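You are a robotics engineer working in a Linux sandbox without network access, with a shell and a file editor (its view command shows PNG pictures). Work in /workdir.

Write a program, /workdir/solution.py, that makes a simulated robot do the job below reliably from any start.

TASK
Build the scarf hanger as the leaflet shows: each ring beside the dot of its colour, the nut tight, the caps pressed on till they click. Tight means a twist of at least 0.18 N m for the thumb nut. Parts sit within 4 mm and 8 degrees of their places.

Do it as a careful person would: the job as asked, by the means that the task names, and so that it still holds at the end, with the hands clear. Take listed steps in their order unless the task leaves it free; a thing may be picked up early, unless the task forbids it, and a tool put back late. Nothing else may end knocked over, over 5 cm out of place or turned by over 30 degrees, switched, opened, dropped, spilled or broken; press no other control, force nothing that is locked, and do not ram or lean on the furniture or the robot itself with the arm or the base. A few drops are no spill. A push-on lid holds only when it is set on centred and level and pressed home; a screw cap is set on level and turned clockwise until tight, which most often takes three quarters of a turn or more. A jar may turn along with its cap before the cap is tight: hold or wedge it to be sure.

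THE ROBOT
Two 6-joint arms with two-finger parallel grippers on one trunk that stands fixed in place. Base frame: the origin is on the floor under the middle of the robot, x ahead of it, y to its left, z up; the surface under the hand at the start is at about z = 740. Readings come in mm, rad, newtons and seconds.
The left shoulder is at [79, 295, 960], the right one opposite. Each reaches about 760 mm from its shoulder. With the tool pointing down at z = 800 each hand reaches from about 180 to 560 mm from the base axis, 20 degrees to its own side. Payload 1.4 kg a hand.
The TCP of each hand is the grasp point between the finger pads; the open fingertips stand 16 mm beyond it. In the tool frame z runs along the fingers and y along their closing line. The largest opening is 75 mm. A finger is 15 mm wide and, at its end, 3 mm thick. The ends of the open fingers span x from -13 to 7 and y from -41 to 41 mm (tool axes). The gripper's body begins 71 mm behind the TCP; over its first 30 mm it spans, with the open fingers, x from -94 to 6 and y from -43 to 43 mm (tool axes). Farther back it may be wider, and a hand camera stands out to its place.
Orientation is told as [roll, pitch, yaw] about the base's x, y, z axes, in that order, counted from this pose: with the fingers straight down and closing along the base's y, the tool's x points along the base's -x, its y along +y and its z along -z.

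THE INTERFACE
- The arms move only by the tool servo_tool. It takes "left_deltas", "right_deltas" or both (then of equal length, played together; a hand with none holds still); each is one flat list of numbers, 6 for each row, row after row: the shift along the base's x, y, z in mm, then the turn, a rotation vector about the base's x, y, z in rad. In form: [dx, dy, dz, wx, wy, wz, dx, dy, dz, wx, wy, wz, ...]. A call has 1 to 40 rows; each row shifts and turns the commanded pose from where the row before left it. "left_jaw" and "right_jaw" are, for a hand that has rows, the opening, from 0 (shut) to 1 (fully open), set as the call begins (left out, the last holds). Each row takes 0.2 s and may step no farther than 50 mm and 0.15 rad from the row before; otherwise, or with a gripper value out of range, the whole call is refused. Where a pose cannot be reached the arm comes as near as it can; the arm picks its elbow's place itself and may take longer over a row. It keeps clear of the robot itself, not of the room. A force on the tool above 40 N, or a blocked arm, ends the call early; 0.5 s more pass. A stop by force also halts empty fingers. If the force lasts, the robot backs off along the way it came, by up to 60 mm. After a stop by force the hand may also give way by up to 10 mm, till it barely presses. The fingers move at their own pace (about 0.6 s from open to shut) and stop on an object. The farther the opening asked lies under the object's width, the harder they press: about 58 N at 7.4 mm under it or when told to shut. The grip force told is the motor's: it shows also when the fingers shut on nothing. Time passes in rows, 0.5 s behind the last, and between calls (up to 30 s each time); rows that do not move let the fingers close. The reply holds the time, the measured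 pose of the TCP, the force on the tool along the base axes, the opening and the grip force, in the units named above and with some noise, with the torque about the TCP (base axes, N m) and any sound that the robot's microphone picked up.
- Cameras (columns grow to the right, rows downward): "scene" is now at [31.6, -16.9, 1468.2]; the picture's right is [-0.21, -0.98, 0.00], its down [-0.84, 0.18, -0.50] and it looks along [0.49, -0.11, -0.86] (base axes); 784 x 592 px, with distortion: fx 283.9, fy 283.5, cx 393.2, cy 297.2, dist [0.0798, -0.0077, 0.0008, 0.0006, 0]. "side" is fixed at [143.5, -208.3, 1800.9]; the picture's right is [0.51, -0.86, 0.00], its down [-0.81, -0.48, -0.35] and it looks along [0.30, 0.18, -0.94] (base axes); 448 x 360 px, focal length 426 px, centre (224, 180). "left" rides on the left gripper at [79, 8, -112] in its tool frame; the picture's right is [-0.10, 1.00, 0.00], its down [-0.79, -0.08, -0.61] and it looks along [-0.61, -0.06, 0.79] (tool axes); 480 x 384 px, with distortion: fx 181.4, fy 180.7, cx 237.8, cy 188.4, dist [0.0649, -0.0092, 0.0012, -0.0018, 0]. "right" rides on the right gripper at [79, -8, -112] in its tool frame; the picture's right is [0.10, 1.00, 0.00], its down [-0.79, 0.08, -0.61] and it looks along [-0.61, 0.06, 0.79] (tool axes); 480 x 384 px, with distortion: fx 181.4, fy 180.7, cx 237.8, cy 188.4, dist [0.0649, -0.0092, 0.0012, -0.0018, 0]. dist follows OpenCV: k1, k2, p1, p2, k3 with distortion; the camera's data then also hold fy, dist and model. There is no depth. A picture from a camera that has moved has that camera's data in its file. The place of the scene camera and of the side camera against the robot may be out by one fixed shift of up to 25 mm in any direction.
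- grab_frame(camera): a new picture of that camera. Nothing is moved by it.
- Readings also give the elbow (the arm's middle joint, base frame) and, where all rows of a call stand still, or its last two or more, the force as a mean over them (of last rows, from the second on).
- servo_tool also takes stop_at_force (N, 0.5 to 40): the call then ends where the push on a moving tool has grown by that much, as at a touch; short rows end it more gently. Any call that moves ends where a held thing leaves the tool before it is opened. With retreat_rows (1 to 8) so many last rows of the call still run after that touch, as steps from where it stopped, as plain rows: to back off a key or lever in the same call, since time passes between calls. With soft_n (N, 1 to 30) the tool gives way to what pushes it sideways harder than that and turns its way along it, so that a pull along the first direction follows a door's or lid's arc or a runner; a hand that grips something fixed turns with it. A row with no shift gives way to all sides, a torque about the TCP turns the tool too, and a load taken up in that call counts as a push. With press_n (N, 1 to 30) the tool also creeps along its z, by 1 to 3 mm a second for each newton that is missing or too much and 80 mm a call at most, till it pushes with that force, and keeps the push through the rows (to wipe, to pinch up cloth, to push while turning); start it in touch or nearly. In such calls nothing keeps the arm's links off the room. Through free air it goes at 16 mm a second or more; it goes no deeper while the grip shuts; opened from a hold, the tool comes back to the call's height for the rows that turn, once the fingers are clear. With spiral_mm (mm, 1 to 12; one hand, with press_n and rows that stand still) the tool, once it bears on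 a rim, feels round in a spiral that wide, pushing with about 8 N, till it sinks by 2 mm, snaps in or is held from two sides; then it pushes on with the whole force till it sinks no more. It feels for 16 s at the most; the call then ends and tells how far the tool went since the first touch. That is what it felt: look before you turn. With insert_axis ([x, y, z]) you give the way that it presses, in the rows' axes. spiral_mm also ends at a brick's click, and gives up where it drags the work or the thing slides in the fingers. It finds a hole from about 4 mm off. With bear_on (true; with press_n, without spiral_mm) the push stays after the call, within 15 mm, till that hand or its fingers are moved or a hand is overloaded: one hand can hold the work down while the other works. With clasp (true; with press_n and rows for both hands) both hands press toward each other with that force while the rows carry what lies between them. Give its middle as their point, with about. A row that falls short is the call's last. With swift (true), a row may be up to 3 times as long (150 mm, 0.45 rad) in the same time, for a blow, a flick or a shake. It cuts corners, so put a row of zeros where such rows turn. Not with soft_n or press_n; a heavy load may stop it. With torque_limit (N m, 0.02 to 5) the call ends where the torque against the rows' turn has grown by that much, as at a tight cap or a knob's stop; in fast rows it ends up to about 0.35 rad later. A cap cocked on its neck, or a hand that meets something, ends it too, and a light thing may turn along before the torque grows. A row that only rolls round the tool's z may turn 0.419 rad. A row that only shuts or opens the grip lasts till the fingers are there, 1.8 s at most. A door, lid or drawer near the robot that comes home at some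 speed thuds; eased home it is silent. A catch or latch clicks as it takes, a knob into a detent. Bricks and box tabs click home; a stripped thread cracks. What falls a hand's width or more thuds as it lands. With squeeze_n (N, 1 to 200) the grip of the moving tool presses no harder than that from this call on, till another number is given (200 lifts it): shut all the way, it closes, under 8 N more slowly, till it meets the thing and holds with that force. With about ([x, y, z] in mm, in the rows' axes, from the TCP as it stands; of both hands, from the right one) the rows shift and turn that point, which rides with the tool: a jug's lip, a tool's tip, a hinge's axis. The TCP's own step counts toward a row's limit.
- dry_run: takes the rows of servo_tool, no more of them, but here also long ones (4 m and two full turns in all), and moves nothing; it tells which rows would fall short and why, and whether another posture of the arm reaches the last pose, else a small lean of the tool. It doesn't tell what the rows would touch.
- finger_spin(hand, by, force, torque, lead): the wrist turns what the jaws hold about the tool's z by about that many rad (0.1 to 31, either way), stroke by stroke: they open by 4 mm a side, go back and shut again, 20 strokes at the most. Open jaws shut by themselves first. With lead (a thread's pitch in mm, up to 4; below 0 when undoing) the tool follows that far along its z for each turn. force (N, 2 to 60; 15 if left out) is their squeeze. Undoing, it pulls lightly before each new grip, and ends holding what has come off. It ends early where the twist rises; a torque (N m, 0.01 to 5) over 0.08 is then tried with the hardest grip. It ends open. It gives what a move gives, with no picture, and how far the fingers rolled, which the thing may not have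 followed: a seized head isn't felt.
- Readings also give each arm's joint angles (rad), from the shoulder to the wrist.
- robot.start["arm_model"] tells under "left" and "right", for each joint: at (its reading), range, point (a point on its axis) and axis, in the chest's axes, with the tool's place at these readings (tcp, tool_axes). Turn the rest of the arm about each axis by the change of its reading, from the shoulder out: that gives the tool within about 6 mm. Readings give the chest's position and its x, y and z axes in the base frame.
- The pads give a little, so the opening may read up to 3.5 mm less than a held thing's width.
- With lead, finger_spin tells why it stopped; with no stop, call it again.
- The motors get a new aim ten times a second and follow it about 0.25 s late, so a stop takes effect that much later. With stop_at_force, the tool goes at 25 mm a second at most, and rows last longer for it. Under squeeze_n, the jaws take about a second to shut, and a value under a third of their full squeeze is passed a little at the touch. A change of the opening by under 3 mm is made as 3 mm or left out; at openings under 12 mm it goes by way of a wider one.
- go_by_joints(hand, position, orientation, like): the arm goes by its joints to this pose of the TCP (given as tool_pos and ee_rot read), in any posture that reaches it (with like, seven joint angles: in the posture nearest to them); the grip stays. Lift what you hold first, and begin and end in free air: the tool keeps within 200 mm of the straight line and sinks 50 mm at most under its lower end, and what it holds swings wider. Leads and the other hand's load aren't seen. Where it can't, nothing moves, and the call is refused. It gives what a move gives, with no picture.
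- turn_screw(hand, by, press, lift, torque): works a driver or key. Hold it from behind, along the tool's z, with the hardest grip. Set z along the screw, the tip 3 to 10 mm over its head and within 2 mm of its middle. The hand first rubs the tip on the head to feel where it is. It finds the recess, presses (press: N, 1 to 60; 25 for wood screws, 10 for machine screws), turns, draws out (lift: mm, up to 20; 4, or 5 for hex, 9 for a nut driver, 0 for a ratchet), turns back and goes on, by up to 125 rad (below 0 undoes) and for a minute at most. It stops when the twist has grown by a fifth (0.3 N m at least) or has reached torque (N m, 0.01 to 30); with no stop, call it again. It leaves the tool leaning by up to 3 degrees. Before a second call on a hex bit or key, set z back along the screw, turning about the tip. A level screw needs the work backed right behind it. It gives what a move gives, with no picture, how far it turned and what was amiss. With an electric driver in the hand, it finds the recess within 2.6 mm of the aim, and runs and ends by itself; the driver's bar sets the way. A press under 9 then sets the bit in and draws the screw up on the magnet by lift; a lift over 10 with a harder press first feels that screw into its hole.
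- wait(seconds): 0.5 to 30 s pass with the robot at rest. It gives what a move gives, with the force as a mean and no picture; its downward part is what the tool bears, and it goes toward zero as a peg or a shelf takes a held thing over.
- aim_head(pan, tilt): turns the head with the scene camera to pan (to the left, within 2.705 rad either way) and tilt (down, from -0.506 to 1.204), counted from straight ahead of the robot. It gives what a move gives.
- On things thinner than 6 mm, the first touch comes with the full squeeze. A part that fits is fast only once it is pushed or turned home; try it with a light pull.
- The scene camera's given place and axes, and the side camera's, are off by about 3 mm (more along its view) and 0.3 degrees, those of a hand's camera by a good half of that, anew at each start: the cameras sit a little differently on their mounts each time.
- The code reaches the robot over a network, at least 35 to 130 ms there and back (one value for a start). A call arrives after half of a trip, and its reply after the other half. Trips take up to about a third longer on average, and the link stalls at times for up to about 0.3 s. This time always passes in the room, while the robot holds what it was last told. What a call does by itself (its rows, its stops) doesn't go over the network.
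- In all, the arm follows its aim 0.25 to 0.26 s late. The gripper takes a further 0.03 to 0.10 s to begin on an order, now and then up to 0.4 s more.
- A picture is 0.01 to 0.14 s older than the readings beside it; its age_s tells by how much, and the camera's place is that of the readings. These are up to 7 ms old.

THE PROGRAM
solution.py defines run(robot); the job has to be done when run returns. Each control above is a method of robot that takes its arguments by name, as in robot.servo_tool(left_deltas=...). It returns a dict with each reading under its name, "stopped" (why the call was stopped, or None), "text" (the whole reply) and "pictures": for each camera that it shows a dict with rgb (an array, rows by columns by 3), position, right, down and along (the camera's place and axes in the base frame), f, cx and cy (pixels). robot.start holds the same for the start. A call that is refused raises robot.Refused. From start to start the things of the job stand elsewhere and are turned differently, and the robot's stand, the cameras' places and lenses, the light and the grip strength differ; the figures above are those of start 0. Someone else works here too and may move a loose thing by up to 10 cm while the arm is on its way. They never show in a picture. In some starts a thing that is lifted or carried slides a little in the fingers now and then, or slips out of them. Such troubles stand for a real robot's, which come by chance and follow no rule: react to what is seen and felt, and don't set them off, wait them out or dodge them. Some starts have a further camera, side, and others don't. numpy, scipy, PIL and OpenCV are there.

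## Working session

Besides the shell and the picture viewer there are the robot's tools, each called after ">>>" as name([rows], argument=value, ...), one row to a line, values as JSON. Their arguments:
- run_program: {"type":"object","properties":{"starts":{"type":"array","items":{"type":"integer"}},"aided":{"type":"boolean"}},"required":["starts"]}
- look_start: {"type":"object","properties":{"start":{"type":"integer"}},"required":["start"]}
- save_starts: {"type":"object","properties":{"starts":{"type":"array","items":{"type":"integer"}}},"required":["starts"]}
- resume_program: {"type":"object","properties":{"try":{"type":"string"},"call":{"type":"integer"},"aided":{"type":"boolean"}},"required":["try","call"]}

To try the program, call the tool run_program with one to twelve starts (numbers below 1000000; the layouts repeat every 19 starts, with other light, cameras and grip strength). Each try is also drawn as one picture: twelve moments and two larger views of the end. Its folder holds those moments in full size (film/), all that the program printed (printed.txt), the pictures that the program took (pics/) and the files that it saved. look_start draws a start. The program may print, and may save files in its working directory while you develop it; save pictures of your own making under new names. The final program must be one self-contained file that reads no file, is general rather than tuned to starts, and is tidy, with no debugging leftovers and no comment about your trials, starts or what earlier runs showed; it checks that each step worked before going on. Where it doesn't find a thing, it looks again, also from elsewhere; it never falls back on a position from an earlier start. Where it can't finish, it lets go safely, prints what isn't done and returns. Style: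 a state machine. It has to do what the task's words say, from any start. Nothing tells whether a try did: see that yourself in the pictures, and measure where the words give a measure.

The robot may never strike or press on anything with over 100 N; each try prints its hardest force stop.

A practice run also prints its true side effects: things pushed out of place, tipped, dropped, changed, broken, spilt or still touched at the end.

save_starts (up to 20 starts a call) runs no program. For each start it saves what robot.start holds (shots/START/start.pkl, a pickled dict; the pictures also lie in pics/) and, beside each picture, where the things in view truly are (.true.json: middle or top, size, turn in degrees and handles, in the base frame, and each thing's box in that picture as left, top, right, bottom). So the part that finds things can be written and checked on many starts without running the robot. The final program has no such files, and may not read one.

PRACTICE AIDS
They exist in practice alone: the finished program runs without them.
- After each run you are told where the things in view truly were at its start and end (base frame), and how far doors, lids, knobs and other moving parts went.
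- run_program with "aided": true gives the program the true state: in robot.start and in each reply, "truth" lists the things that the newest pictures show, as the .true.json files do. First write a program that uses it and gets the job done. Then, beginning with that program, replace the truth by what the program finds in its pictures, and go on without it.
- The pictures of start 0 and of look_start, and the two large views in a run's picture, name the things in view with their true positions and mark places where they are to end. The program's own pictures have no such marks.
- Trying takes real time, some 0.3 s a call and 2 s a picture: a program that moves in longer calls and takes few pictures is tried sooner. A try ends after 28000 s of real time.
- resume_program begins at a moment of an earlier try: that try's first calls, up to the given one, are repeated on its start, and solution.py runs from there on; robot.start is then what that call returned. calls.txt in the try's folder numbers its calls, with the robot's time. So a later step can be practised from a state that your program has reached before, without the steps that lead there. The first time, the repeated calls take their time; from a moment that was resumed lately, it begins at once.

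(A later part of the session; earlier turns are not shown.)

```bash
cd /workdir && cat src/g_plan.py
```

```text
# ---------------------------------------------------------------- planning

PITCHES = np.radians([0, 8, 16, 24, 32, 40, 47, -30])
GRIP_HEIGHT, LOOK_HEIGHT, TAB_WIDTH = 2.0, 30.0, 18.4
# The joint room that a hand needs where a part lies, and where it sets one down and has to make up for its grip.
TAKING_ROOM, PLACING_ROOM = 0.06, 0.2


def grasps_round(middle, radius, width, degrees):
    """Grasps as (x, y, tool yaw, width) that close toward the middle of a circle, both ways round."""
    return [(*(middle + radius * np.array([np.cos(a), np.sin(a)])), a + side, width)
            for a in np.radians(degrees) for side in (-np.pi / 2, np.pi / 2)]


RING_GRASPS = np.array(grasps_round(RING_MIDDLE, 0, 2 * RING_OUT, range(-48, 49, 12))
                       + grasps_round(RING_MIDDLE, RING_OUT - 3, 6.0, range(-210, 31, 15))
                       + grasps_round(np.zeros(2), 0, TAB_WIDTH, [0]))
BAR_GRASPS = np.array([(side * x, (back - 37.5) / 2, yaw, back + 37.5)
                       for x, back in ((117, 16), (185, -1)) for side in (-1, 1) for yaw in (0, np.pi)])
GRASPS = {BAR: BAR_GRASPS,
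          HOOK: np.array(grasps_round(BOW_MIDDLE, (BOW_OUT + BOW_IN) / 2, BOW_OUT - BOW_IN, range(-34, 171, 12))
                         + grasps_round(NECK_MIDDLE, 0, BOW_OUT - BOW_IN, [132.3])),
          **{ring: RING_GRASPS for ring in RINGS.values()},
          **{kind: np.array(grasps_round(np.zeros(2), 0, width, range(0, 180, 12)))
             for kind, width in ((DISC, 36), (NUT, 28), (CAP, 17))}}


def opening(width):
    return np.minimum(width + 18, WIDE_OPEN)


def grasp_stances(poses, grasps, pitches):
    """Stances by pose, grasp and pitch."""
    stances = np.zeros(poses.shape[:-2] + (len(grasps), len(pitches), 5))
    tips = carry(poses, np.c_[grasps[:, :2], np.full(len(grasps), GRIP_HEIGHT)])
    stances[..., :3] = tips[..., None, :] - TABLE * UP
    stances[..., 3] = wrapped(yaw_of(poses)[..., None] + grasps[:, 2])[..., None]
    stances[..., 4] = pitches
    return stances


def handling_costs(arm, kind, poses, obstacles, room=TAKING_ROOM):
    """How awkward it is to take or set down a part, by pose, grasp and pitch."""
    grasps = GRASPS[kind]
    stances = grasp_stances(poses, grasps, PITCHES)
    allowed = np.zeros(stances.shape[:-1], bool)
    for width in set(grasps[:, 3]):
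        some = stances[:, grasps[:, 3] == width]
        allowed[:, grasps[:, 3] == width] = obstacles.allow(arm, some, opening(width), room=room)
    above = stances[allowed] + (0, 0, LOOK_HEIGHT, 0, 0)
    allowed[allowed] = obstacles.allow(arm, above, opening(grasps[:, 3].min()), room=room - 0.03)
    cramp = np.maximum(0.3 - joint_room(arm.calibration.joints_for(tool_at(stances))), 0)
    unsure = 2 * (PITCHES < 0) + (grasps[:, 3:] == TAB_WIDTH)
    return np.where(allowed, (PITCHES / 0.8) ** 2 + (cramp / 0.22) ** 2 + unsure, np.inf)


@functools.cache
def seating_costs(arm, kind):
    """What it adds, by grasp and pitch, to have to bring a part's hole exactly over its pin: the hole
    should be in plain sight, and near the fingers, since the wrist gives way to a long lever."""
    grasps, costs = GRASPS[kind], 5 * (PITCHES / 0.8) ** 2 + 2 * (np.abs(PITCHES) > 0.35)
    if kind.is_round:
        return costs
    costs = costs + np.maximum(norm(grasps[:, :2], axis=1, keepdims=True) ** 2 - 43 ** 2, 0) / 60 ** 2
    tab = np.c_[box_points(-9, 9, -9, 9), np.full(4, 11)]
    for width in set(grasps[:, 3]):
        view = arm.masked(arm.lens, np.eye(4), width)
        grips = inv(tool_at(grasp_stances(flat(0, 0), grasps[grasps[:, 3] == width], PITCHES))) @ flat(0, 0)
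        hidden = 1 - view.shows(view.project(carry(grips, tab)), 12).mean(-1)
        sight = carry(inv(grips), [view.pose[:3, 3]])[..., 0, :]
        slant = norm(sight[..., :2], axis=-1) / sight[..., 2]
        costs[grasps[:, 3] == width] += 4 * hidden + 0.25 * slant ** 2
    return costs


def footprint(kind, margin):
    """Points that cover a part and a margin round it."""
    corners = np.vstack([piece[::2] if len(piece) > 8 else piece for piece in kind.pieces])
    corners = np.vstack([corners, kind.middle[:2], (0, 0)])
    points = (corners[:, None] + np.vstack([disc_points((0, 0), margin, 6), (0, 0)])).reshape(-1, 2)
    return np.c_[points, np.zeros(len(points))]


def lies_in(zone, part):
    return not zone.clear(carry(levelled(part.pose), footprint(part.kind, 0)) + UP)


def share_on_hanger(bench, part):
    """How much of a part, seen from above, lies within the hanger's outline."""
    hanger = Obstacles()
    for kind, T in [(BAR, bench.bar)] + bench.seated():
        hanger.add_thing(kind, T, -1)
    return 1 - hanger.clear(carry(levelled(part.pose), footprint(part.kind, 0))[:, None] + UP).mean()


def is_perched(bench, part):
    """Whether a part has fallen onto the hanger."""
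    return share_on_hanger(bench, part) > 0.2


def over_bar(T):
    """The pose at which to take a perched part, so that the fingertips stay clear of the bar."""
    return levelled(T, max(T[2, 3], TABLE + BAR_TOP + 1))


def free_spots(bench, kind, obstacles, count, chance):
    """Some poses in which a part may be laid on the table, those that both arms reach first."""
    places = chance.uniform(np.r_[bench.low, -np.pi], np.r_[bench.high, np.pi], (20 * count, 3))
    nearer, farther = np.sort([norm(places[:, :2] - ARM_BASE[hand][:2], axis=1) for hand in HANDS], 0)
    places = places[np.argsort(np.maximum(farther, 560) + chance.exponential(150, len(places)) + 999 * (nearer > 540))]
    poses = flat(places[:, 0], places[:, 1], places[:, 2] * (not kind.is_round))
    points = carry(poses, footprint(kind, 7)) + UP
    return poses[obstacles.clear(points) & (bench.overhang(points) < (-8 if kind.is_round else 7))][:count]


class Grasp:
    """How an arm takes a thing: where in the thing's frame, across what width, and how it leans."""

    def __init__(self, arm, kind, index, pitch):
        self.arm, self.kind, self.spot, self.pitch = arm, kind, GRASPS[kind][index], PITCHES[pitch]
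        self.width = self.spot[3]

    def stance(self, lying, lift=0.0):
        return grasp_stances(lying, self.spot[None], [self.pitch])[0, 0] + (0, 0, lift, 0, 0)


def easiest(arms, kind, costs):
    """The grasp with the least of the costs by arm, grasp and pitch; None where none is possible."""
    k, index, pitch = np.unravel_index(np.argmin(costs), np.shape(costs))
    return Grasp(arms[k], kind, index, pitch) if np.isfinite(np.min(costs)) else None


class Hop:
    """One carry of a part, to a pose on the table or to its seat."""

    def __init__(self, part, grasp, goal, end_grasp, seat, cost):
        self.part, self.grasp, self.returns, self.turning = part, grasp, 0, False
        self.goal, self.end_grasp, self.seat, self.cost = goal, end_grasp, seat, cost


def resting_pose(bench, hop):
    """Where to lay a part whose carry has gone wrong: where it came from, or else at a free spot near there."""
    part, grasp, roomy = hop.part, hop.grasp, bench.obstacles(slack=ROOMY)
    if hop.returns == 1 and not lies_in(bench.obstacles(slack=TIGHT), part):
        return part.pose
    spots = [T for T in free_spots(bench, part.kind, roomy, 200, np.random.default_rng(hop.returns))
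             if roomy.allow(grasp.arm, grasp.stance(T)[None], opening(grasp.width), room=PLACING_ROOM)[0]]
    return min(spots, key=lambda T: abs(norm(T[:2, 3] - part.pose[:2, 3]) - 100), default=part.pose)


def plan_hop(bench, arms, part, zone, seat, slack, attempt):
    """The first carry of the easiest chain that takes a part to its seat, by way of up to two spots on the
    table where it changes hands or grasp. Without a seat, the carry to a spot outside the zone.
    Later attempts stray ever farther from the easiest grasp."""
    kind, obstacles, roomy = part.kind, bench.obstacles(part, slack), bench.obstacles(part, ROOMY)
    taken = roomy if seat else Obstacles(np.maximum(roomy.heights, zone.heights))
    known = np.array([part.pose] + ([bench.bar @ seat.pose] if seat else []))
    rooms, spots = np.array([TAKING_ROOM, PLACING_ROOM]) + slack / 130, slice(len(known), None)
    chance = np.random.default_rng(attempt)
    whim = chance.random((len(arms), len(GRASPS[kind]), 1)) + chance.random((len(arms), 1, len(PITCHES)))

    def costs_for(arm):
        at_known = [handling_costs(arm, kind, T[None], obstacles, room) for T, room in zip(known, rooms)]
        return np.vstack([*at_known, handling_costs(arm, kind, poses[spots], roomy, PLACING_ROOM)])

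    for spot_count, good_enough in ((0, 2.2), (200, 3.5), (800, np.inf))[not seat:]:
        poses = np.r_[known, free_spots(bench, kind, taken, spot_count, chance)]
        costs = np.stack([costs_for(arm) for arm in arms], 1)
        costs[0] += 0.25 * np.clip(attempt - 1, 0, 4) * (whim - 0.5)
        to_go = np.full(len(poses), np.inf)
        if seat:
            costs[1] += [np.broadcast_to(seating_costs(arm, kind), costs.shape[2:]) for arm in arms]
            to_go[1] = 0
        else:
            to_go[spots] = norm(poses[spots, :2, 3] - part.pose[:2, 3], axis=1) / 500
        # A round part need not be set down with the yaw that it was taken with.
        links = costs.min(2, keepdims=True) if kind.is_round else costs
        shape, links = links.shape, links.reshape(len(poses), -1)
        for _ in range(2 if seat else 0):
            to_go[spots] = 1 + (links[spots] + (links + to_go[:, None]).min(0)).min(1)
        totals = 1 + links[0] + links + to_go[:, None]
        if totals.min() < good_enough:
            break
    if not np.isfinite(totals.min()):
        return None
    node, k, first, pitch = np.unravel_index(totals.argmin(), shape)
    last = first
    if kind.is_round:
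        yaws = GRASPS[kind][:, 2]
        twist = np.abs(wrapped(yaws + yaw_of(poses[node]) - (yaws + yaw_of(poses[0]))[:, None]))
        both = costs[0, k, :, pitch, None] + costs[node, k, :, pitch] + 0.02 * twist
        first, last = np.unravel_index(both.argmin(), both.shape)
    return Hop(part, Grasp(arms[k], kind, first, pitch), poses[node], Grasp(arms[k], kind, last, pitch),
               seat if node < len(known) else None, totals.min())


def sliding_grasp(bench, arms, site, obstacles):
    """The easiest grasp by which to slide the bar to a site. Its tapering ends would slip out of a grip."""
    costs = np.array([handling_costs(arm, BAR, slide(bench.bar, site, 4), obstacles).max(0) for arm in arms])
    return easiest(arms, BAR, np.where(np.abs(BAR_GRASPS[:, :1]) < 150, costs, np.inf))


SPIN_RADIUS, NUT_GRIP_HEIGHT, NUT_OPENING = 116.0, BAR_TOP + DISC_TOP + 5, 42.0


def longest_stroke(arm, stud, obstacles):
    """The widest range of yaws through which a hand can turn over the stud."""
    yaws = np.arange(-3.1, 3.1, 0.1)
    stances = np.stack(np.broadcast_arrays(*stud[:2], NUT_GRIP_HEIGHT, yaws, 0.0), -1)
    free = (obstacles.allow(arm, stances, NUT_OPENING, room=0.1)
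            & obstacles.allow(arm, at_height(stances, 50), NUT_OPENING, room=0.03))
    runs = np.flatnonzero(np.diff(np.r_[0, free, 0])).reshape(-1, 2)
    first, end = max(runs, key=np.diff, default=(0, 1))
    return yaws[first], yaws[end - 1]


def steadying_costs(arm, bar, stud, obstacles):
    """How awkward it is, by grasp and pitch, to straddle the near end of the bar clear of the hand at the nut."""
    stances = grasp_stances(bar, BAR_GRASPS, PITCHES)
    apart = norm(carry(tool_at(stances), PALM)[..., :2] - stud[:2], axis=-1).min(-1) - SPIN_RADIUS
    possible = (apart > 42) & ((stances[..., 1] - stud[1]) * ARM_BASE[arm.hand][1] > 0)
    costs = handling_costs(arm, BAR, bar[None], obstacles)[0] + np.maximum(48 - apart, 0) / 10
    return np.where(possible, costs, np.inf)


class Tightening:
    """How one arm turns the nut, from the high yaw to the low one, while its peer keeps the bar from turning."""

    def __init__(self, arm, bar, obstacles):
        self.arm, self.stud = arm, carry(bar, [[0, STUD_Y, 0]])[0]
        self.low, self.high = longest_stroke(arm, self.stud, obstacles)
        costs = steadying_costs(arm.peer, bar, self.stud, obstacles)
        self.steadying = easiest([arm.peer], BAR, costs[None])
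        self.cost = 4 / (self.high - self.low) - 1.5 + costs.min() if self.high - self.low > 0.8 else np.inf


def plan_tightening(arms, bar, obstacles):
    return min((Tightening(arm, bar, obstacles) for arm in arms), key=lambda plan: plan.cost)


def building_cost(bench, arms, site, seats):
    """How awkward it is to fill these seats with the bar at a site."""
    clamped = bench.seats[2].done
    shapes = [carry(site @ seat.pose, footprint(seat.kind, 0)) for seat in bench.seats if seat.filled or seat in seats]
    overhang = bench.overhang(np.vstack([carry(site, footprint(BAR, 0))] + shapes[clamped:]))
    points = np.vstack([carry(site, footprint(BAR, 0))] + shapes) + UP
    if overhang > 20 or not bench.fixed[TIGHT].clear(points):
        return np.inf
    cost = max(overhang + 14, 0) / 8 + clamped * max(bench.overhang(points), 0) / 40
    cost += not bench.fixed[ROOMY].clear(points)
    for kind in dict.fromkeys(seat.kind for seat in seats):
        poses = np.array([site @ seat.pose for seat in seats if seat.kind is kind])
        costs = [handling_costs(arm, kind, poses, bench.fixed[0], PLACING_ROOM + 0.02) + seating_costs(arm, kind)
                 for arm in arms]
        cost += np.min(costs, (0, 2, 3)).sum()
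        if kind is NUT:
            cost += plan_tightening(arms, site, bench.fixed[0]).cost
    return cost


def choose_site(bench, arms):
    """Where to go on building: where the bar lies, unless it is much easier elsewhere. The bar may be
    moved again between the work at the stud and the work at the pegs."""
    stages = [[seat for seat in seats if not seat.done] for seats in (bench.seats[:3], bench.seats[3:])]
    now, *later = [seats for seats in stages if seats]

    def cost_at(site, limit):
        cost = building_cost(bench, arms, site, now)
        if cost < limit:
            zone = bench.reserved(site)
            cost += sum(lies_in(zone, part) for part in bench.parts)
            cost += sum(min(building_cost(bench, arms, site, seats), 5) for seats in later)
        return cost

    best, least = bench.bar, cost_at(bench.bar, np.inf)
    x, y, yaw = *bench.bar[:2, 3], yaw_of(bench.bar)
    sites = np.array([flat(x + dx, y + dy, yaw + share * (np.sign(yaw) * np.pi / 2 - yaw))
                      for dx in range(-180, 141, 10) for dy in (0, -35, 35, -70, 70) for share in (1, 0.5)])
    moves = 2.5 + bar_apart(sites, bench.bar) / 100
    for move, site in sorted(zip(moves, sites), key=lambda pair: pair[0]):
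        if move < least:
            cost = move + cost_at(site, least - move)
            if cost < least and sliding_grasp(bench, arms, site, bench.fixed[0]):
                best, least = site, cost
    note("site", least, gap(best, bench.bar))
    return best


def grasp_room(bench, arms, part):
    """The room on the table that a hand would need to take a part if nothing else lay near."""
    room = Obstacles()
    costs = [handling_costs(arm, part.kind, part.pose[None], bench.fixed[TIGHT])[0] for arm in arms]
    if grasp := easiest(arms, part.kind, costs):
        hand = carry(tool_at(grasp.stance(part.pose)), np.vstack([*fingers(opening(grasp.width)), PALM]))
        for point in hand[hand[:, 2] < TABLE + 18]:
            room.add(point[None], 18, 10)
    return room


def plan_fetch(bench, arms, parts, zone, seat, attempt):
    """The easiest carry that brings one of the parts nearer to the seat, or without a seat out of the zone.
    That may be to take away a part that lies in the hand's way."""
    for slack in (0, TIGHT):
        hops = [hop for part in parts if (hop := plan_hop(bench, arms, part, zone, seat, slack, attempt))]
        if hops:
            return min(hops, key=lambda hop: hop.cost)
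    for part in parts:
        room = grasp_room(bench, arms, part)
        both = Obstacles(np.maximum(room.heights, zone.heights))
        for other in bench.parts:
            if other is not part and lies_in(room, other):
                if hop := plan_hop(bench, arms, other, both, None, TIGHT, attempt):
                    return hop
    raise Trouble(f"no hand can bring the {parts[0].kind.name} to its place")


TURNING_PITCHES = np.linspace(PITCHES.max(), -0.6, 5)


def turning_room(arms, poses, obstacles):
    """The joint room, by arm, pose and grasp, of a hand that leans through all turning pitches over the nut."""
    stances = grasp_stances(poses, GRASPS[NUT], TURNING_PITCHES)
    stances = np.concatenate([stances, at_height(stances, LOOK_HEIGHT)], -2)
    rooms = np.array([joint_room(arm.calibration.joints_for(tool_at(stances))).min(-1) for arm in arms])
    for arm, room in zip(arms, rooms):
        room[room > 0] *= obstacles.allow(arm, stances[room > 0], opening(GRASPS[NUT][0, 3])).all(-1)
    return rooms


def plan_turning(bench, arms, part, zone, attempt):
    """The carry that stands the nut on its rim where it lies; without room for that, one toward a better spot."""
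    spots = np.r_[[part.pose], flat(*bench.bare[attempt::11, :2].T, 0)]
    points, obstacles = carry(spots, footprint(NUT, 24)) + UP, bench.obstacles(part)
    roomy = bench.obstacles(part, ROOMY).clear(points) & (bench.overhang(points) < -10)
    rooms = turning_room(arms, spots[:1], obstacles)[:, 0]
    if rooms.max() > TAKING_ROOM and obstacles.clear(carry(part.pose, footprint(NUT, 16)) + UP):
        k, index = np.unravel_index(rooms.argmax(), rooms.shape)
        grasp = Grasp(arms[k], NUT, index, PITCHES.argmax())
        hop = Hop(part, grasp, part.pose, grasp, None, 0)
        hop.turning = True
        return hop
    spot = spots[roomy][turning_room(arms, spots[roomy], obstacles).clip(0, 0.15).sum((0, 2)).argmax()]
    hop = plan_fetch(bench, arms, [part], zone, Seat(NUT, *(inv(bench.bar) @ spot)[:3, 3], 0), attempt)
    hop.seat = None
    return hop


def plan_toppling(bench, arm, part):
    """The stances that push the nut off its rim, onto its hub if there is room; and where it comes to lie."""
    obstacles = bench.obstacles(part)
    for side in (1, -1):
        places = carry(part.pose, [(0, 0, NUT_RIM_MIDDLE + side * way) for way in (32, -14, -20)])
        *ends, lying = flat(*places[:, :2].T)
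        ends = raised(np.array(ends), places[0, 2] - TABLE + 4)
        grasp = easiest([arm], NUT, handling_costs(arm, NUT, ends, obstacles).max(0)[None])
        if grasp and not lies_in(obstacles, Part(NUT, lying)) and bench.overhang(places[2:]) < -NUT_RADIUS:
            return np.array([grasp.stance(end) for end in ends]), lying
    raise Trouble("there is no room to push the nut over")
```

```bash
cd /workdir && cat src/e_bench.py; sed -n 1,227p src/d_arm.py
```

```text
# ---------------------------------------------------------------- the bench

TIGHT, ROOMY, WIDE = -8, 8, 34
NO_LOAD = np.zeros((0, 3))
CRUISE_HEIGHT = 48.0


class Obstacles:
    """The heights above the table that the hands and what they hold must stay over."""
    LOW, STEP = np.array([-200.0, -1100.0]), 2.0

    def __init__(self, heights=None):
        self.heights = np.zeros((650, 1100), np.float32) if heights is None else heights.copy()

    def add(self, corners, height, margin):
        corners = (corners[:, None, :2] + disc_points((0, 0), margin + 1, 8)).reshape(-1, 2)
        cells = np.round((corners - self.LOW) / self.STEP).astype(np.int32)[:, ::-1]
        mask = cv2.fillConvexPoly(np.zeros(self.heights.shape, np.uint8), cv2.convexHull(cells), 1)
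        np.maximum(self.heights, height, out=self.heights, where=mask > 0)

    def add_thing(self, kind, T, margin=2.5):
        for piece in kind.pieces:
            self.add(carry(T, np.c_[piece, np.zeros(len(piece))]), T[2, 3] - TABLE + kind.height + 1.5, margin)

    def clear(self, points):
        """Whether all points of each set are in free air."""
        cells = np.round((points[..., :2] - self.LOW) / self.STEP).astype(int)
        heights = self.heights[cells[..., 0].clip(0, 649), cells[..., 1].clip(0, 1099)]
        return (points[..., 2] - TABLE >= heights).all(-1)

    def allow(self, arm, stances, width, load=NO_LOAD, room=0.0):
        """Which stances the arm can take without touching anything; load is in the tool's frame."""
        tools = tool_at(stances)
        joints = arm.calibration.joints_for(tools)
        allowed = (joint_room(joints) > room) & (np.abs(stances[..., 3]) < 3.05)
        joints, hand = joints[allowed], np.vstack([*fingers(width), PALM])
        bare_tools, ends = forward(arm.hand, joints)
        ends = ends + (tools[allowed] - bare_tools)[:, None, :3, 3]
        wrists = pose(turn(2, joints[:, 0]) @ turn(1, joints[:, 1:4].sum(1)), ends[:, 3])
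        forearms = (ends[:, 1:2] + 2 * ends[:, 2:3]) / 3 + [[0, -45, 0], [0, 45, 0], [0, 0, -45]]
        points = np.concatenate([carry(tools[allowed], np.vstack([hand, load])), carry(wrists, WRIST), forearms], 1)
        allowed[allowed] = self.clear(points) & (body_room(arm.hand, carry(bare_tools, hand)) > min(100 * room, 9))
        return allowed


def between(a, b, count):
    return a[..., None, :] + (b - a)[..., None, :] * np.linspace(0, 1, count + 1)[1:, None]


def slide(start, goal, count=12):
    """Poses on the straight way from one pose to another."""
    return nudged(start, np.linspace(0, 1, count)[:, None] * gap(goal, start))


def bar_apart(A, B):
    """About how far the ends of the bar lie apart in two poses."""
    return norm(gap(A, B) * [1, 1, 0, 0, 0, 200], axis=-1)


def effort(a, b):
    return norm((b - a) * [1, 1, 1, 150, 200], axis=-1)


def around(stance, count, chance):
    """Stances near one, and no lower."""
    steps = chance.normal(size=(count, 5)) * (45, 45, 20, 0.25, 0.12)
    steps[:, 2] = np.abs(steps[:, 2])
    return stance + steps


class Part:
    """A part that lies loose."""

    def __init__(self, kind, pose):
        self.kind, self.pose = kind, pose

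    @property
    def place(self):
        return carry(self.pose, [self.kind.middle])[0, :2]


class Seat:
    """Where a part belongs, in the bar's frame; how high over that it meets the tip of its pin; and how
    far below that tip it is surely on the pin."""

    def __init__(self, kind, x, y, z, lift):
        self.kind, self.pose, self.lift = kind, flat(x, y, 0, z), lift
        self.sure_depth = 3.0 if kind in (NUT, CAP) else 0.4 * lift
        self.filled = self.checked = self.done = False


def seats_in_order(colours):
    return ([Seat(HOOK, 0, STUD_Y, 0, STUD_TOP - TAB_FOOT), Seat(DISC, 0, STUD_Y, BAR_TOP, STUD_TOP - BAR_TOP),
             Seat(NUT, 0, STUD_Y, BAR_TOP + DISC_TOP, STUD_TOP - BAR_TOP - DISC_TOP)]
            + [Seat(RINGS[colour], x, PEG_Y, 0, PEG_TOP - TAB_FOOT) for x, colour in zip(PEG_XS, colours)]
            + [Seat(CAP, x, PEG_Y, BAR_TOP, PEG_TOP - BAR_TOP) for x in PEG_XS])


class Bench:
    """Where everything stands, in the frame that the scene camera gives."""

    def __init__(self, bar, colours, low, high, leaflet):
        self.bar, self.low, self.high, self.leaflet = bar, low, high, leaflet
        self.bar_outline, self.seats, self.parts = dotted_bar(colours), seats_in_order(colours), []
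        self.fixed = {slack: self.furniture(16 + slack) for slack in (TIGHT, 0, ROOMY, WIDE)}
        x, y = np.meshgrid(np.arange(low[0], high[0], 7), np.arange(low[1], high[1], 7))
        self.bare = np.stack([x.ravel(), y.ravel(), np.full(x.size, TABLE)], -1)

    def furniture(self, margin):
        fixed = Obstacles()
        fixed.add(box_points(self.high[0], 1200, -1200, 1200), 2000, margin)
        fixed.add(box_points(0, 1200, self.high[1] + 110, 1200), 100, margin)
        fixed.add(box_points(0, 1200, -1200, self.low[1] - 150), 100, margin)
        for rise in np.linspace(0, LEAFLET_HEIGHT, 12):
            back = LEAFLET_HEIGHT * LEAFLET_LEAN + 4 if rise else LEAFLET_DEPTH
            slab = box_points(-LEAFLET_WIDTH / 2, LEAFLET_WIDTH / 2, rise * LEAFLET_LEAN, back)
            fixed.add(carry(self.leaflet, np.c_[slab, np.zeros(4)]), rise + margin + 10, margin)
        return fixed

    def seated(self):
        return [(seat.kind, self.bar @ seat.pose) for seat in self.seats if seat.filled]

    def things(self, without=None):
        return self.seated() + [(part.kind, part.pose) for part in self.parts if part is not without]

    def reserved(self, site):
        """The room that the hanger needs on the table: at its site, and for the bar's way there."""
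        zone = Obstacles()
        for seat in self.seats:
            if not seat.filled and not seat.kind.is_round:
                zone.add_thing(seat.kind, site @ seat.pose, 12)
        for x in () if self.seats[2].done else (-185, 185):
            zone.add(carry(site, np.c_[box_points(x - 10, x + 10, -52, 14), np.zeros(4)]), BAR_TOP, 6)
        for T in slide(self.bar, site) if site is not self.bar else []:
            for kind, seat in [(BAR, np.eye(4))] + [(seat.kind, seat.pose) for seat in self.seats if seat.filled]:
                zone.add_thing(kind, T @ seat, 12)
        return zone

    def obstacles(self, without=None, slack=0):
        """What is in the way, with so much slack beyond the usual margins."""
        obstacles = Obstacles(self.fixed[slack].heights)
        if without is not BAR:
            obstacles.add_thing(BAR, self.bar, 1.0 + slack / 4)
            # No pin may come between the fingers and a part that lies on the bar.
            margin = 8 if without and without.pose[2, 3] > TABLE + 1 else 3
            for x, y, top in [(x, PEG_Y, PEG_TOP) for x in PEG_XS] + [(0, STUD_Y, STUD_TOP)]:
                obstacles.add(carry(self.bar, [[x, y, 0]]), top + 1.5, margin)
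        for kind, T in self.things(without):
            obstacles.add_thing(kind, T, 2.5 + slack / 4)
        return obstacles

    def fit_bar(self, view, held=()):
        """The bar's fit in a view, near its known pose and leaving out what parts cover."""
        hidden = view.hidden.copy()
        for kind, T in self.things() + list(held):
            hide_thing(view, kind, T, 2)
        fit = best_fit(view, self.bar_outline, self.bar, np.array([3, 3, 1.5, 0.005, 0.005, 0.015]), 2)
        if fit.share < 0.65:
            wider = seek_bar(view, self.bar_outline, self.bar, np.array([10, 10, 1, 0.003, 0.003, 0.06]))
            fit = max(fit, wider, key=lambda fit: fit.count)
        note("bar", fit, view)
        view.hidden = hidden
        return fit

    def hide_leaflet(self, view):
        for low, high in zip(np.linspace(-0.5, 0.5, 5), np.linspace(-0.25, 0.5, 4)):
            x, y = np.meshgrid(np.linspace(low, high, 4) * LEAFLET_WIDTH, np.linspace(0, LEAFLET_HEIGHT, 8))
            view.hide(carry(self.leaflet @ LEAFLET_UPRIGHT, np.c_[x.ravel(), y.ravel(), np.zeros(x.size)]))

    def prepared(self, view):
        self.hide_leaflet(view)
        view.balance(self.bare)
        return view

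    def overhang(self, points):
        """How far each set of points reaches beyond the table's edges."""
        return np.maximum(self.low - points[..., :2], points[..., :2] - self.high).max((-1, -2))

    def refuge(self, arm, load):
        """The nearest stance in which a hand has room to spare."""
        here = at_height(arm.stance, max(arm.stance[2], CRUISE_HEIGHT))
        stances = around(here, 3000, np.random.default_rng(0))
        stances = stances[self.obstacles(slack=ROOMY).allow(arm, stances, arm.width, load, room=0.1)]
        return stances[effort(stances, here).argmin()] if len(stances) else here

    def route(self, arm, obstacles, goal, width, load):
        """Stances that lead to the goal: up, across and down. A load stays over the table."""
        here = arm.stance
        ends = np.array([here, goal])
        if effort(here, goal) > 40:
            lifted = at_height(ends, np.maximum(ends[:, 2], CRUISE_HEIGHT))
            ends = np.where(obstacles.allow(arm, lifted, width, load, room=-0.03)[:, None], lifted, ends)
        first, last = ends

        def passable(starts, stops):
            ways = [between(a, b, int(effort(a, b) / 12) + 2)[:-1] for a, b in zip(starts, stops)]
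            stances = np.vstack(ways)
            free = obstacles.allow(arm, stances, width, load, room=-0.03)
            if len(load):
                free &= stances[:, 0] > min(self.low[0] + 15, first[0] - 1, last[0] - 1)
            return np.logical_and.reduceat(free, np.cumsum([0] + [len(way) for way in ways[:-1]]))

        def detour(count, headroom):
            """The corners of the shortest way through a net of about so many free stances."""
            low, high = ends.min(0) - (180, 80, 0, 0.4, 0.2), ends.max(0) + (20, 80, headroom, 0.4, 0.2)
            low[2], high[0] = max(low[2], CRUISE_HEIGHT), max(high[0], 380)
            chance = np.random.default_rng(count)
            drawn = [low + (high - low) * chance.random((4 * count, 5))] + [around(end, count, chance) for end in ends]
            vias = np.vstack([ends] + [some[obstacles.allow(arm, some, width, load, room=0.05)][:len(some) // 5]
                                       for some in drawn])
            apart = effort(vias[:, None], vias)
            linked = apart.argsort().argsort() <= 12
            linked[:2, ::1 + count // 300] = True
            a, b = np.nonzero(np.triu(linked | linked.T, 1))
            net = np.zeros(apart.shape)
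            net[a, b] = (apart[a, b] + 25) * passable(vias[a], vias[b])
            onward, corners = dijkstra(net, directed=False, indices=1, return_predecessors=True)[1], [0]
            while onward[corners[-1]] >= 0:
                corners.append(onward[corners[-1]])
            return list(vias[corners[1:]])

        corners = [last] if passable([first], [last])[0] else []
        for count, headroom in ((150, 40), (450, 120), (1200, 60)):
            corners = corners or detour(count, headroom)
        if corners:
            corners = [here, first, first, *corners, last, goal]
            return np.vstack([between(a, b, int(effort(a, b) / 20) + 1) for a, b in itertools.pairwise(corners)])


# ---------------------------------------------------------------- the arms

FIRM_PUSH = 30.0


class Calibration:
    """What lies between an arm's readings and its true pose: joint offsets, a shift of the base,
    sag under its own weight, and the seat of the camera on the hand."""
    SPREAD = np.r_[[0.012] * 3, [0.04] * 3, [20.0, 20.0, 8.0], [0.004, 0.004, 0.006], [2.0] * 3, [0.004] * 3]
    SAG = np.array([0.005, 0.002, 0.004])

    def __init__(self, hand, mount):
        self.hand, self.mount = hand, mount
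        self.values = np.zeros(len(self.SPREAD))
        self.sightings, self.done = [], False

    def true_tool(self, reading):
        joints = inverse(self.hand, reading)
        reached, ends = forward(self.hand, joints)
        out = norm(ends[..., :2] - ARM_BASE[self.hand][:2], axis=-1)
        levers = (out[..., 3:].mean(-1, keepdims=True) - out[..., :3]) / [300, 200, 50]
        joints = joints + self.values[:6]
        joints[..., 1:4] += (self.values[9:12] + self.SAG) * levers
        T = forward(self.hand, joints)[0]
        T[..., :3, 3] += self.values[6:9] + (reading - reached)[..., :3, 3]
        return T

    def reading_for(self, tool):
        reading = tool
        for _ in range(6):
            reading = nudged(reading, gap(tool, self.true_tool(reading)))
        return reading

    def joints_for(self, tools):
        """About the joint readings at which the tool truly has these poses."""
        return inverse(self.hand, tools - pose(np.zeros((3, 3)), self.values[6:9])) - self.values[:6]

    def camera(self):
        """The camera's pose in the tool's frame."""
        return self.mount @ nudged(np.eye(4), self.values[12:])

    def add(self, reading, view, fit, bar):
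        """Learns from a view of the bar, whose pose is known, and of the wide open fingers."""
        weak = np.diag([1e-4] * 3 + [1.0] * 3 + [Fit.SWELL ** -2])
        doubt = inv(fit.information + weak)[:6, :6] + np.diag([0.3] * 3 + [0.0015] * 3) ** 2
        tool = self.true_tool(reading)
        points = carry(tool, np.vstack([FINGER_EDGE, FINGER_EDGE * MIRROR]))
        normals = np.vstack([FINGER_EDGE_NORMALS, FINGER_EDGE_NORMALS * MIRROR]) @ tool[:3, :3].T
        reach = 2.5 if len(self.sightings) > 1 else 6
        _, offsets, strength, slopes = find_edges(view, points, normals, np.tile(DARKER, (len(points), 1)), reach)
        clear = strength > 0.1
        finger_slopes = slopes @ view.pose[:3, :3] * clear[:, None]
        finger_places = (finger_slopes * carry(inv(view.pose), points)).sum(1) + offsets * clear
        self.sightings.append((reading, inv(view.pose) @ fit.pose, bar, np.linalg.cholesky(inv(doubt)).T,
                               finger_slopes, finger_places))
        misses = self.solve()
        note("calib", misses, fit.count, fit.share)
        if misses.max() > 12:
            del self.sightings[misses.argmax()]
            self.values = np.zeros(len(self.SPREAD))
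            if self.sightings:
                self.solve()

    def solve(self):
        """Fits the values to all sightings, and tells how badly each agrees."""
        readings, seen, bars, weights, finger_slopes, finger_places = map(np.array, zip(*self.sightings))

        def bar_misses():
            return np.einsum("nij,nj->ni", weights, gap(self.true_tool(readings) @ self.camera() @ seen, bars))

        def misses(scaled):
            self.values = scaled * self.SPREAD
            edge = carry(inv(self.camera()), np.vstack([FINGER_EDGE, FINGER_EDGE * MIRROR]))
            finger_misses = ((finger_slopes * edge).sum(-1) - finger_places).ravel() / 0.5
            return np.r_[bar_misses().ravel(), finger_misses / (1 + finger_misses ** 2) ** 0.3, scaled]

        misses(least_squares(misses, self.values / self.SPREAD, max_nfev=30).x)
        return norm(bar_misses(), axis=1)


class Arm:
    """One arm, moved by true poses."""
    ROW, GRAIN = np.array([40.0, 0.14]), np.array([0.1] * 3 + [0.001] * 3)
    RUN_UP = np.array([0.012, 0, 0, 0, 0.014, 0.014])

    def __init__(self, robot, hand):
        self.robot, self.hand, self.peer, self.clicks = robot, hand, None, 0
        self.read(robot.start)
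        self.command = self.reading
        self.lens = View(robot.start["pictures"][hand])
        self.calibration = Calibration(hand, inv(self.reading) @ self.lens.pose)

    def read(self, reply):
        self.reply = reply
        turned = Rotation.from_euler("xyz", reply[self.hand + "_ee_rot"]).as_matrix()
        self.reading = pose(turned @ TOOL_DOWN, reply[self.hand + "_tool_pos"])
        self.width = reply[self.hand + "_grip_width"]
        self.clicks += bool(re.search("heard.*(click|snap)", reply["text"]))

    @property
    def tool(self):
        return self.calibration.true_tool(self.reading)

    @property
    def stance(self):
        return stance_of(self.tool)

    @property
    def push(self):
        """How hard the tool bears down."""
        return self.reply.get(self.hand + "_mean force", self.reply[self.hand + "_ft_force"])[2]

    @property
    def twist(self):
        """How hard the tool turns clockwise, seen from above."""
        return self.reply[self.hand + "_torque"][2]

    def servo(self, commands=(), rest=1, width=None, pace=1.0, **options):
        """Runs through the commanded poses and rests for some rows. Tells why it was stopped, if it was."""
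        rows = []
        for command in commands:
            command = forward(self.hand, inverse(self.hand, command, LEAST_BEND))[0]
            step = gap(command, self.command)
            for left in range(int(np.max([norm(step[:3]), norm(step[3:])] / (pace * self.ROW))) + 1, 0, -1):
                rows.append(np.round(gap(command, self.command) / left / self.GRAIN) * self.GRAIN)
                self.command = nudged(self.command, rows[-1])
        rows += [np.zeros(6)] * rest
        if width is not None:
            options[self.hand + "_jaw"] = float(np.clip(width / WIDE_OPEN, 0, 1))
        for first in range(0, len(rows), 40):
            options[self.hand + "_deltas"] = np.ravel(rows[first:first + 40]).tolist()
            reply = self.robot.servo_tool(**options)
            self.read(reply)
            self.peer.read(reply)
            if reply["stopped"]:
                self.peer.command = self.peer.reading
            if reply["stopped"] or "out of reach" in reply["text"]:
                self.command = self.reading
                break
        return self.reply["stopped"]

    def move(self, tools, **options):
        """Goes through free air. The joints that gravity does not load have play, so they always arrive
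        from the same side."""
        *way, goal = self.calibration.reading_for(np.array(tools))
        run_up = forward(self.hand, inverse(self.hand, goal) + self.RUN_UP)[0]
        if self.servo(way + [run_up] * 3 + [goal], **options):
            raise Trouble(f"the {self.hand} arm was stopped: {self.reply['stopped']}")
        lag = gap(self.command, self.reading)
        note("  lag", lag[:3], np.degrees(lag[3:]))
        if norm(lag[:3]) > 8 or norm(lag[3:]) > 0.035:
            self.command = self.reading

    def shift(self, step, **options):
        """Moves on by a small true step from where the tool is."""
        goal = self.calibration.reading_for(nudged(self.tool, step))
        return self.servo([nudged(self.command, gap(goal, self.reading))], **options)

    def rise(self, height, pace=0.25, **options):
        return self.shift([0, 0, height, 0, 0, 0], pace=pace, **options)

    def approach(self, tool, heights):
        """Sinks toward a pose by stages, making up at each for what friction has held back."""
        self.move([raised(tool, heights[0])])
        for height in heights[1:]:
            self.shift(gap(raised(tool, height), self.tool) * [0.9, 0.9, 1, 0.5, 0.5, 0.5], pace=0.12)
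        if norm(gap(tool, self.tool)[:2]) > 5:
            raise Trouble(f"the {self.hand} hand does not get to its place")

    def touch_down(self, expected):
        """Sinks until something holds the tool up, about so far below. Tells the tool's height there."""
        self.rise(-expected - 3, pace=0.08, rest=2)
        for _ in range(7):
            before = self.tool[2, 3]
            self.rise(-2, rest=2)
            note("  touch", self.stance[2], self.push)
            if before - self.tool[2, 3] < 0.7:
                return self.tool[2, 3]
        raise Trouble(f"the {self.hand} hand met nothing below it")

    def press_home(self):
        """Bears down ever harder until there is a click. Tells whether there was one."""
        clicks = self.clicks
        for _ in range(14):
            stopped = self.rise(-5, pace=0.08, rest=2)
            note("  press", self.stance[2], self.push, self.reading[2, 3] - self.command[2, 3])
            if self.clicks > clicks or stopped or self.push > FIRM_PUSH:
                break
        return self.clicks > clicks

    def rise_to(self, z):
        """Comes up to a height from touching down, when the command lies some way below."""
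        for _ in range(6):
            if z - self.tool[2, 3] < 0.6:
                break
            self.withdraw(max(z - self.tool[2, 3], 1.5))

    def withdraw(self, height):
        """Rises so far, however hard it has been pressing."""
        self.rise(height + max(self.reading[2, 3] - self.command[2, 3] - 2, 0))

    def turn_about(self, place, angles, **options):
        """Turns the commanded pose to and fro about the vertical through a place."""
        axis, tool = flat(*place[:2]), self.calibration.true_tool(self.command)
        yaws = np.concatenate([sweep(first, last) for first, last in itertools.pairwise([0, *angles])])
        return self.servo(self.calibration.reading_for(axis @ flat(0, 0, yaws, 0) @ inv(axis) @ tool), **options)

    def rub(self, shift, radius):
        """Slides sideways by a shift, then round in a spiral of a radius and back, bearing down a little more."""
        spiral = np.linspace(0, radius, 29)[1:, None] * turn(2, np.linspace(0, 6 * np.pi, 28))[:, :2, 0]
        way = np.r_[np.linspace((0, 0), shift, 6)[1:], shift + spiral, np.linspace(shift + spiral[-1], shift, 4)[1:]]
        steps = np.c_[way, np.linspace(0, -1.5, len(way)), np.zeros((len(way), 3))]
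        return self.servo(nudged(self.command, steps), rest=2)

    def masked(self, view, tool, width):
        """The view as if taken from a tool pose, with the hand itself hidden."""
        view.pose = tool @ self.calibration.camera()
        view.hidden[:] = 0
        for finger in fingers(width):
            view.hide(carry(tool, finger + (0, 0, 2)), margin=3)
        view.hide(carry(tool, BODY), margin=8)
        return view

    def look(self):
        return self.masked(View(self.robot.grab_frame(camera=self.hand)["pictures"][self.hand]), self.tool, self.width)
```

```bash
cd /workdir && sed -n 500,600p runs/043_start185/calls.txt | awk '{printf "%s:%s:%s ", $1,$2,substr($4,1,5)}'; echo; ls runs/043_start185/pics | grep png | tail -50 | tr '\n' ' '; echo; cat off.py; cat t45.py; sed -n 1,110p src/c_things.py
```

```text
500:1018.1:servo 501:1018.1:grab_ 502:1019.3:servo 503:1019.3:grab_ 504:1020.5:servo 505:1020.5:grab_ 506:1021.7:servo 507:1022.0:grab_ 508:1023.1:servo 509:1023.2:grab_ 510:1024.3:servo 511:1024.4:grab_ 512:1026.4:servo 513:1026.4:grab_ 514:1034.8:servo 515:1034.8:grab_ 516:1036.6:servo 517:1037.8:servo 518:1038.8:servo 519:1040.1:servo 520:1041.7:servo 521:1041.8:grab_ 522:1050.6:servo 523:1053.2:servo 524:1053.2:grab_ 525:1060.0:servo 526:1060.0:grab_ 527:1062.0:servo 528:1063.2:servo 529:1064.4:servo 530:1066.0:servo 531:1067.2:servo 532:1068.1:servo 533:1069.1:servo 534:1070.1:servo 535:1071.0:servo 536:1072.6:servo 537:1072.7:grab_ 538:1074.4:servo 539:1083.0:servo 540:1085.2:servo 541:1085.2:grab_ 542:1087.2:servo 543:1087.2:grab_ 544:1088.4:servo 545:1088.5:grab_ 546:1089.7:servo 547:1089.7:grab_ 548:1090.9:servo 549:1091.0:grab_ 550:1092.1:servo 551:1092.2:grab_ 552:1094.2:servo 553:1094.2:grab_ 554:1102.6:servo 555:1102.6:grab_ 556:1102.9:grab_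 557:1104.0:servo 558:1104.9:servo 559:1105.0:grab_ 560:1105.1:grab_ 561:1106.3:servo 562:1106.3:grab_ 563:1107.7:servo 564:1107.8:grab_ 565:1108.9:servo 566:1109.0:grab_ 567:1110.9:servo 568:1111.0:grab_ 569:1112.8:servo 570:1113.9:servo 571:1115.0:servo 572:1116.3:servo 573:1117.9:servo 574:1118.0:grab_ 575:1126.8:servo 576:1128.7:servo 577:1128.8:grab_ 578:1138.6:servo 579:1138.7:grab_ 580:1141.1:servo 581:1142.2:servo 582:1143.4:servo 583:1144.4:servo 584:1146.2:servo 585:1147.5:servo 586:1149.1:servo 587:1157.5:servo 588:1157.6:grab_ 589:1167.6:servo 590:1167.7:grab_ 591:1176.8:servo 592:1186.3:servo 593:1186.4:grab_ 594:1188.7:servo 595:1189.9:servo 596:1191.0:servo 597:1192.0:servo 598:1193.6:servo 599:1195.2:servo 600:1196.8:servo 
550_right.png 552_right.png 554_right.png 556_right.png 558_right.png 560_right.png 566_right.png 569_scene.png 571_right.png 582_right.png 586_right.png 588_right.png 590_right.png 592_right.png 594_right.png 596_right.png 598_right.png 600_right.png 601_right.png 604_right.png 605_right.png 607_right.png 609_right.png 612_right.png 614_right.png 620_right.png 623_scene.png 625_left.png 634_scene.png 636_right.png 639_right.png 648_scene.png 650_left.png 653_left.png 662_scene.png 664_right.png 667_right.png 670_left.png 679_scene.png 681_right.png 685_left.png 695_scene.png 697_right.png 700_right.png 709_scene.png 712_left.png 717_left.png 727_scene.png 729_left.png 732_left.png 
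"""python3 off.py RUN_DIR CALL STATE [nstates]: replay from a checkpoint with current sources"""
import sys,glob,os
for f in sorted(glob.glob('/workdir/src/*.py'))+['/workdir/devtail.py']: exec(compile(open(f).read(),f,'exec'))
def resume(d,n,state=None):
    d=os.path.abspath(d);first=min(int(os.path.basename(f)[1:-4]) for f in glob.glob(d+'/s[0-9]*.pkl'));first=first if first>10 else 0
    b=load_state(Replay(d+'/calls.pkl',n-first),d+'/s%d.pkl'%n)
    if state: b.state=State[state]
    return b
def checkpoint(b): print('==',b.state.name)
if __name__=='__main__':
    b=resume(sys.argv[1],int(sys.argv[2]),sys.argv[3]);os.system('rm -rf /workdir/tmp/rp');os.makedirs('/workdir/tmp/rp');os.chdir('/workdir/tmp/rp')
    try:
        for _ in range(int(sys.argv[4])): checkpoint(b);b.state=getattr(b,b.state.name.lower())()
    except (EOFError,Trouble) as e: print('END',e)
exec(open('/workdir/off.py').read().split("if __name__")[0])
import re
d=os.path.abspath(sys.argv[1]);L=open(d+'/printed.txt').read().split('\n');os.system('rm -rf /workdir/tmp/rp');os.makedirs('/workdir/tmp/rp');os.chdir('/workdir/tmp/rp')
b=Builder(Replay(d+'/calls.pkl'))
try:
    for _ in range(6): checkpoint(b);b.state=getattr(b,b.state.name.lower())()
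except (EOFError,Trouble) as e: print('END',e)
for st in ('PICK','LAY','MOUNT','TIGHTEN','INSPECT'):
    n=int([l for l in L if l.startswith('==') and st in l][0].split()[1]);b=resume(d,n)
    for s in b.bench.seats: s.sure_depth=3
    try: checkpoint(b);getattr(b,b.state.name.lower())()
    except (EOFError,Trouble) as e: print('END',e)


# ---------------------------------------------------------------- the things

# The bar's frame: x along it, y toward the hook. A part's frame stands under its hole.
BAR_TOP, TAB_FOOT, PEG_TOP, STUD_TOP = 11.0, 7.4, 19.1, 30.6
PEG_XS, PEG_Y, STUD_Y = (-156.0, -78.0, 0.0, 78.0, 156.0), -25.05, 17.6
DOT_SHIFT, DOT_Y, DOT_RADIUS = 19.5, -24.35, 7.3
RING_MIDDLE, RING_OUT, RING_IN = np.array([0.0, -43.5]), 28.9, 23.6
BOW_MIDDLE, BOW_OUT, BOW_IN = np.array([0.0, 68.0]), 28.6, 20.8
NECK_MIDDLE = np.array([11.8, 46.0])
DISC_TOP, NUT_RADIUS, NUT_RIM_MIDDLE = 9.0, 13.5, 8.0
LEAFLET_WIDTH, LEAFLET_HEIGHT, LEAFLET_DEPTH, LEAFLET_LEAN = 420.0, 305.0, 115.0, 0.227
TABLE_SIZE = np.array([395.0, 934.0])

DARKER, LIGHTER = -np.ones(3) / 3, np.ones(3) / 3
# A hue is log(red / green) and log(blue / green), against the table.
COLOURS = {"pink": (0.36, 0.21), "orange": (0.43, -0.51), "green": (-0.42, -0.35), "blue": (-0.33, 0.47),
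           "purple": (0.25, 0.58)}
WOOD, BROWN, BRASS = (0.12, -0.21), (0.35, -0.24), (0.19, -0.87)


def tint_of(hue, ground=(0, 0)):
    """The weights that are blind to a hue in light and shade alike, and fall with the ground's colour."""
    tint = np.linalg.pinv(np.exp([[hue[0], 0, hue[1]], [ground[0], 0, ground[1]]])) @ [0, -1]
    return tint / norm(tint)


def disc_points(centre, radius, count=16):
    return arc(centre, radius, count, mark(0))[:, :2]


def box_points(x0, x1, y0, y1):
    return np.array([[x0, y0], [x1, y0], [x1, y1], [x0, y1]], float)


class Kind:
    """What is known of a kind of thing: its rim, the marks on it, the convex pieces that it covers,
    and its colour as (hue, how much lighter than its surroundings)."""

    def __init__(self, name, height, rim, marks, pieces, hue=None, light=0.0, is_round=False):
        self.name, self.height, self.rim, self.pieces = name, height, np.vstack(rim), pieces
        self.outline = np.vstack([self.rim] + marks)
        self.hue, self.light, self.is_round = hue, light, is_round
        self.middle = np.r_[(self.rim[:, :2].min(0) + self.rim[:, :2].max(0)) / 2, 0]


def hole(radius, z):
    return arc((0, 0), radius, 24, mark(z), hollow=True)


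def make_ring(colour):
    rim = [arc(RING_MIDDLE, RING_OUT, 44, (0, 11, 3.5, 1.2), span=(120, 420)),
           arc(RING_MIDDLE, RING_IN, 36, (9, 11, 2.3, 2.3), span=(120, 420), hollow=True),
           line((9.2, -13), (9.2, 9), 8, mark(11)), line((8, 10.1), (-8, 10.1), 6, mark(11)),
           line((-9.2, 9), (-9.2, -13), 8, mark(11))]
    pieces = [disc_points(RING_MIDDLE, RING_OUT), box_points(-9, 9, -16, 10)]
    return Kind(colour + " ring", 11.0, rim, [hole(3.2, 11)], pieces, COLOURS[colour])


def make_hook():
    wall, tab = (0, 11, 2.8, 1.5), (TAB_FOOT, 11, 0, 0)
    rim = [arc(BOW_MIDDLE, BOW_OUT, 44, wall, DARKER, (-25, 185)),
           arc(BOW_MIDDLE, BOW_IN, 32, wall, DARKER, (-25, 185), hollow=True),
           line((8.9, 38.1), (19.9, 48.1), 6, wall, DARKER), line((14.7, 53.9), (3.7, 43.9), 6, wall, DARKER),
           line((9, -9), (9, 27), 12, tab), line((-8, -10.2), (8, -10.2), 6, tab), line((-9, 27), (-9, -9), 12, tab)]
    pieces = [disc_points(BOW_MIDDLE, BOW_OUT), box_points(-9, 9, -10, 44)]
    return Kind("hook", 11.0, rim, [hole(3.2, 11)], pieces, light=-0.7)


def make_bar():
    top, wood = mark(BAR_TOP), (0.5, 0.3, -0.1)
    stretches = ((-190, -168), (-144, -90), (-66, -12), (12, 66), (90, 144), (168, 190))
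    rim = [line((a, -37.5), (b, -37.5), (b - a) // 6, top, wood) for a, b in stretches]
    rim += [line((200, -29), (200, -14), 5, top, wood), line((-200, -14), (-200, -29), 5, top, wood),
            line((188, -2.4), (37, 34.6), 24, top, wood), line((-37, 34.6), (-188, -2.4), 24, top, wood),
            line((21, 37.5), (12, 37.5), 2, top, wood), line((-12, 37.5), (-21, 37.5), 2, top, wood)]
    marks = []
    for x, mouth, end in [(x, -37.5, -13.75) for x in PEG_XS] + [(0, 37.5, 5.0)]:
        s = np.sign(end - mouth)
        marks += [line((x - 9.7 * s, mouth + 2 * s), (x - 9.7 * s, end - 2 * s), 5, top, LIGHTER),
                  line((x - 7.7 * s, end), (x + 7.7 * s, end), 4, top, LIGHTER),
                  line((x + 9.7 * s, end - 2 * s), (x + 9.7 * s, mouth + 2 * s), 5, top, LIGHTER)]
    body = np.array([[-200, -37.5], [200, -37.5], [200, -5.4], [25, 37.5], [-25, 37.5], [-200, -5.4]])
    return Kind("bar", BAR_TOP, rim, marks, [body], WOOD)


def make_leaflet_face():
    w, h = LEAFLET_WIDTH / 2, LEAFLET_HEIGHT
    return np.vstack([line((-w, 0), (w, 0), 30, mark(0), LIGHTER), line((w, 0), (w, h), 16, mark(0), LIGHTER),
                      line((w, h), (-w, h), 16, mark(0), LIGHTER), line((-w, h), (-w, 0), 16, mark(0), LIGHTER)])


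BAR, HOOK = make_bar(), make_hook()
RINGS = {colour: make_ring(colour) for colour in COLOURS}
DISC = Kind("clamp disc", DISC_TOP, [arc((0, 0), 18.0, 40, (0, DISC_TOP, 1.7, 3.0))], [hole(3.1, DISC_TOP)],
            [disc_points((0, 0), 18)], BROWN, is_round=True)
NUT = Kind("thumb nut", 12.6, [arc((0, 0), NUT_RADIUS, 40, (2.1, 12.6, 1.6, 0.1))],
           [arc((0, 0), NUT_RADIUS, 40, mark(12.6)), hole(2.8, 12.6)], [disc_points((0, 0), 14)], BRASS, is_round=True)
CAP = Kind("cap", 13.5, [arc((0, 0), 8.6, 32, (10.0, 13.5, 0.4, 4.5))], [arc((0, 0), 8.4, 32, (0, 13.5, 0.6, 4.5))],
           [disc_points((0, 0), 8.6)], light=0.3, is_round=True)
LEAFLET_FACE = make_leaflet_face()
LEAFLET_UPRIGHT = pose(turn(0, np.pi / 2 - LEAFLET_LEAN), (0, 0, 0))


def hide_thing(view, kind, T, margin=3):
    for piece in kind.pieces:
        view.hide(carry(T, np.vstack([np.c_[piece, np.full(len(piece), z)] for z in (0, kind.height)])), margin)
```

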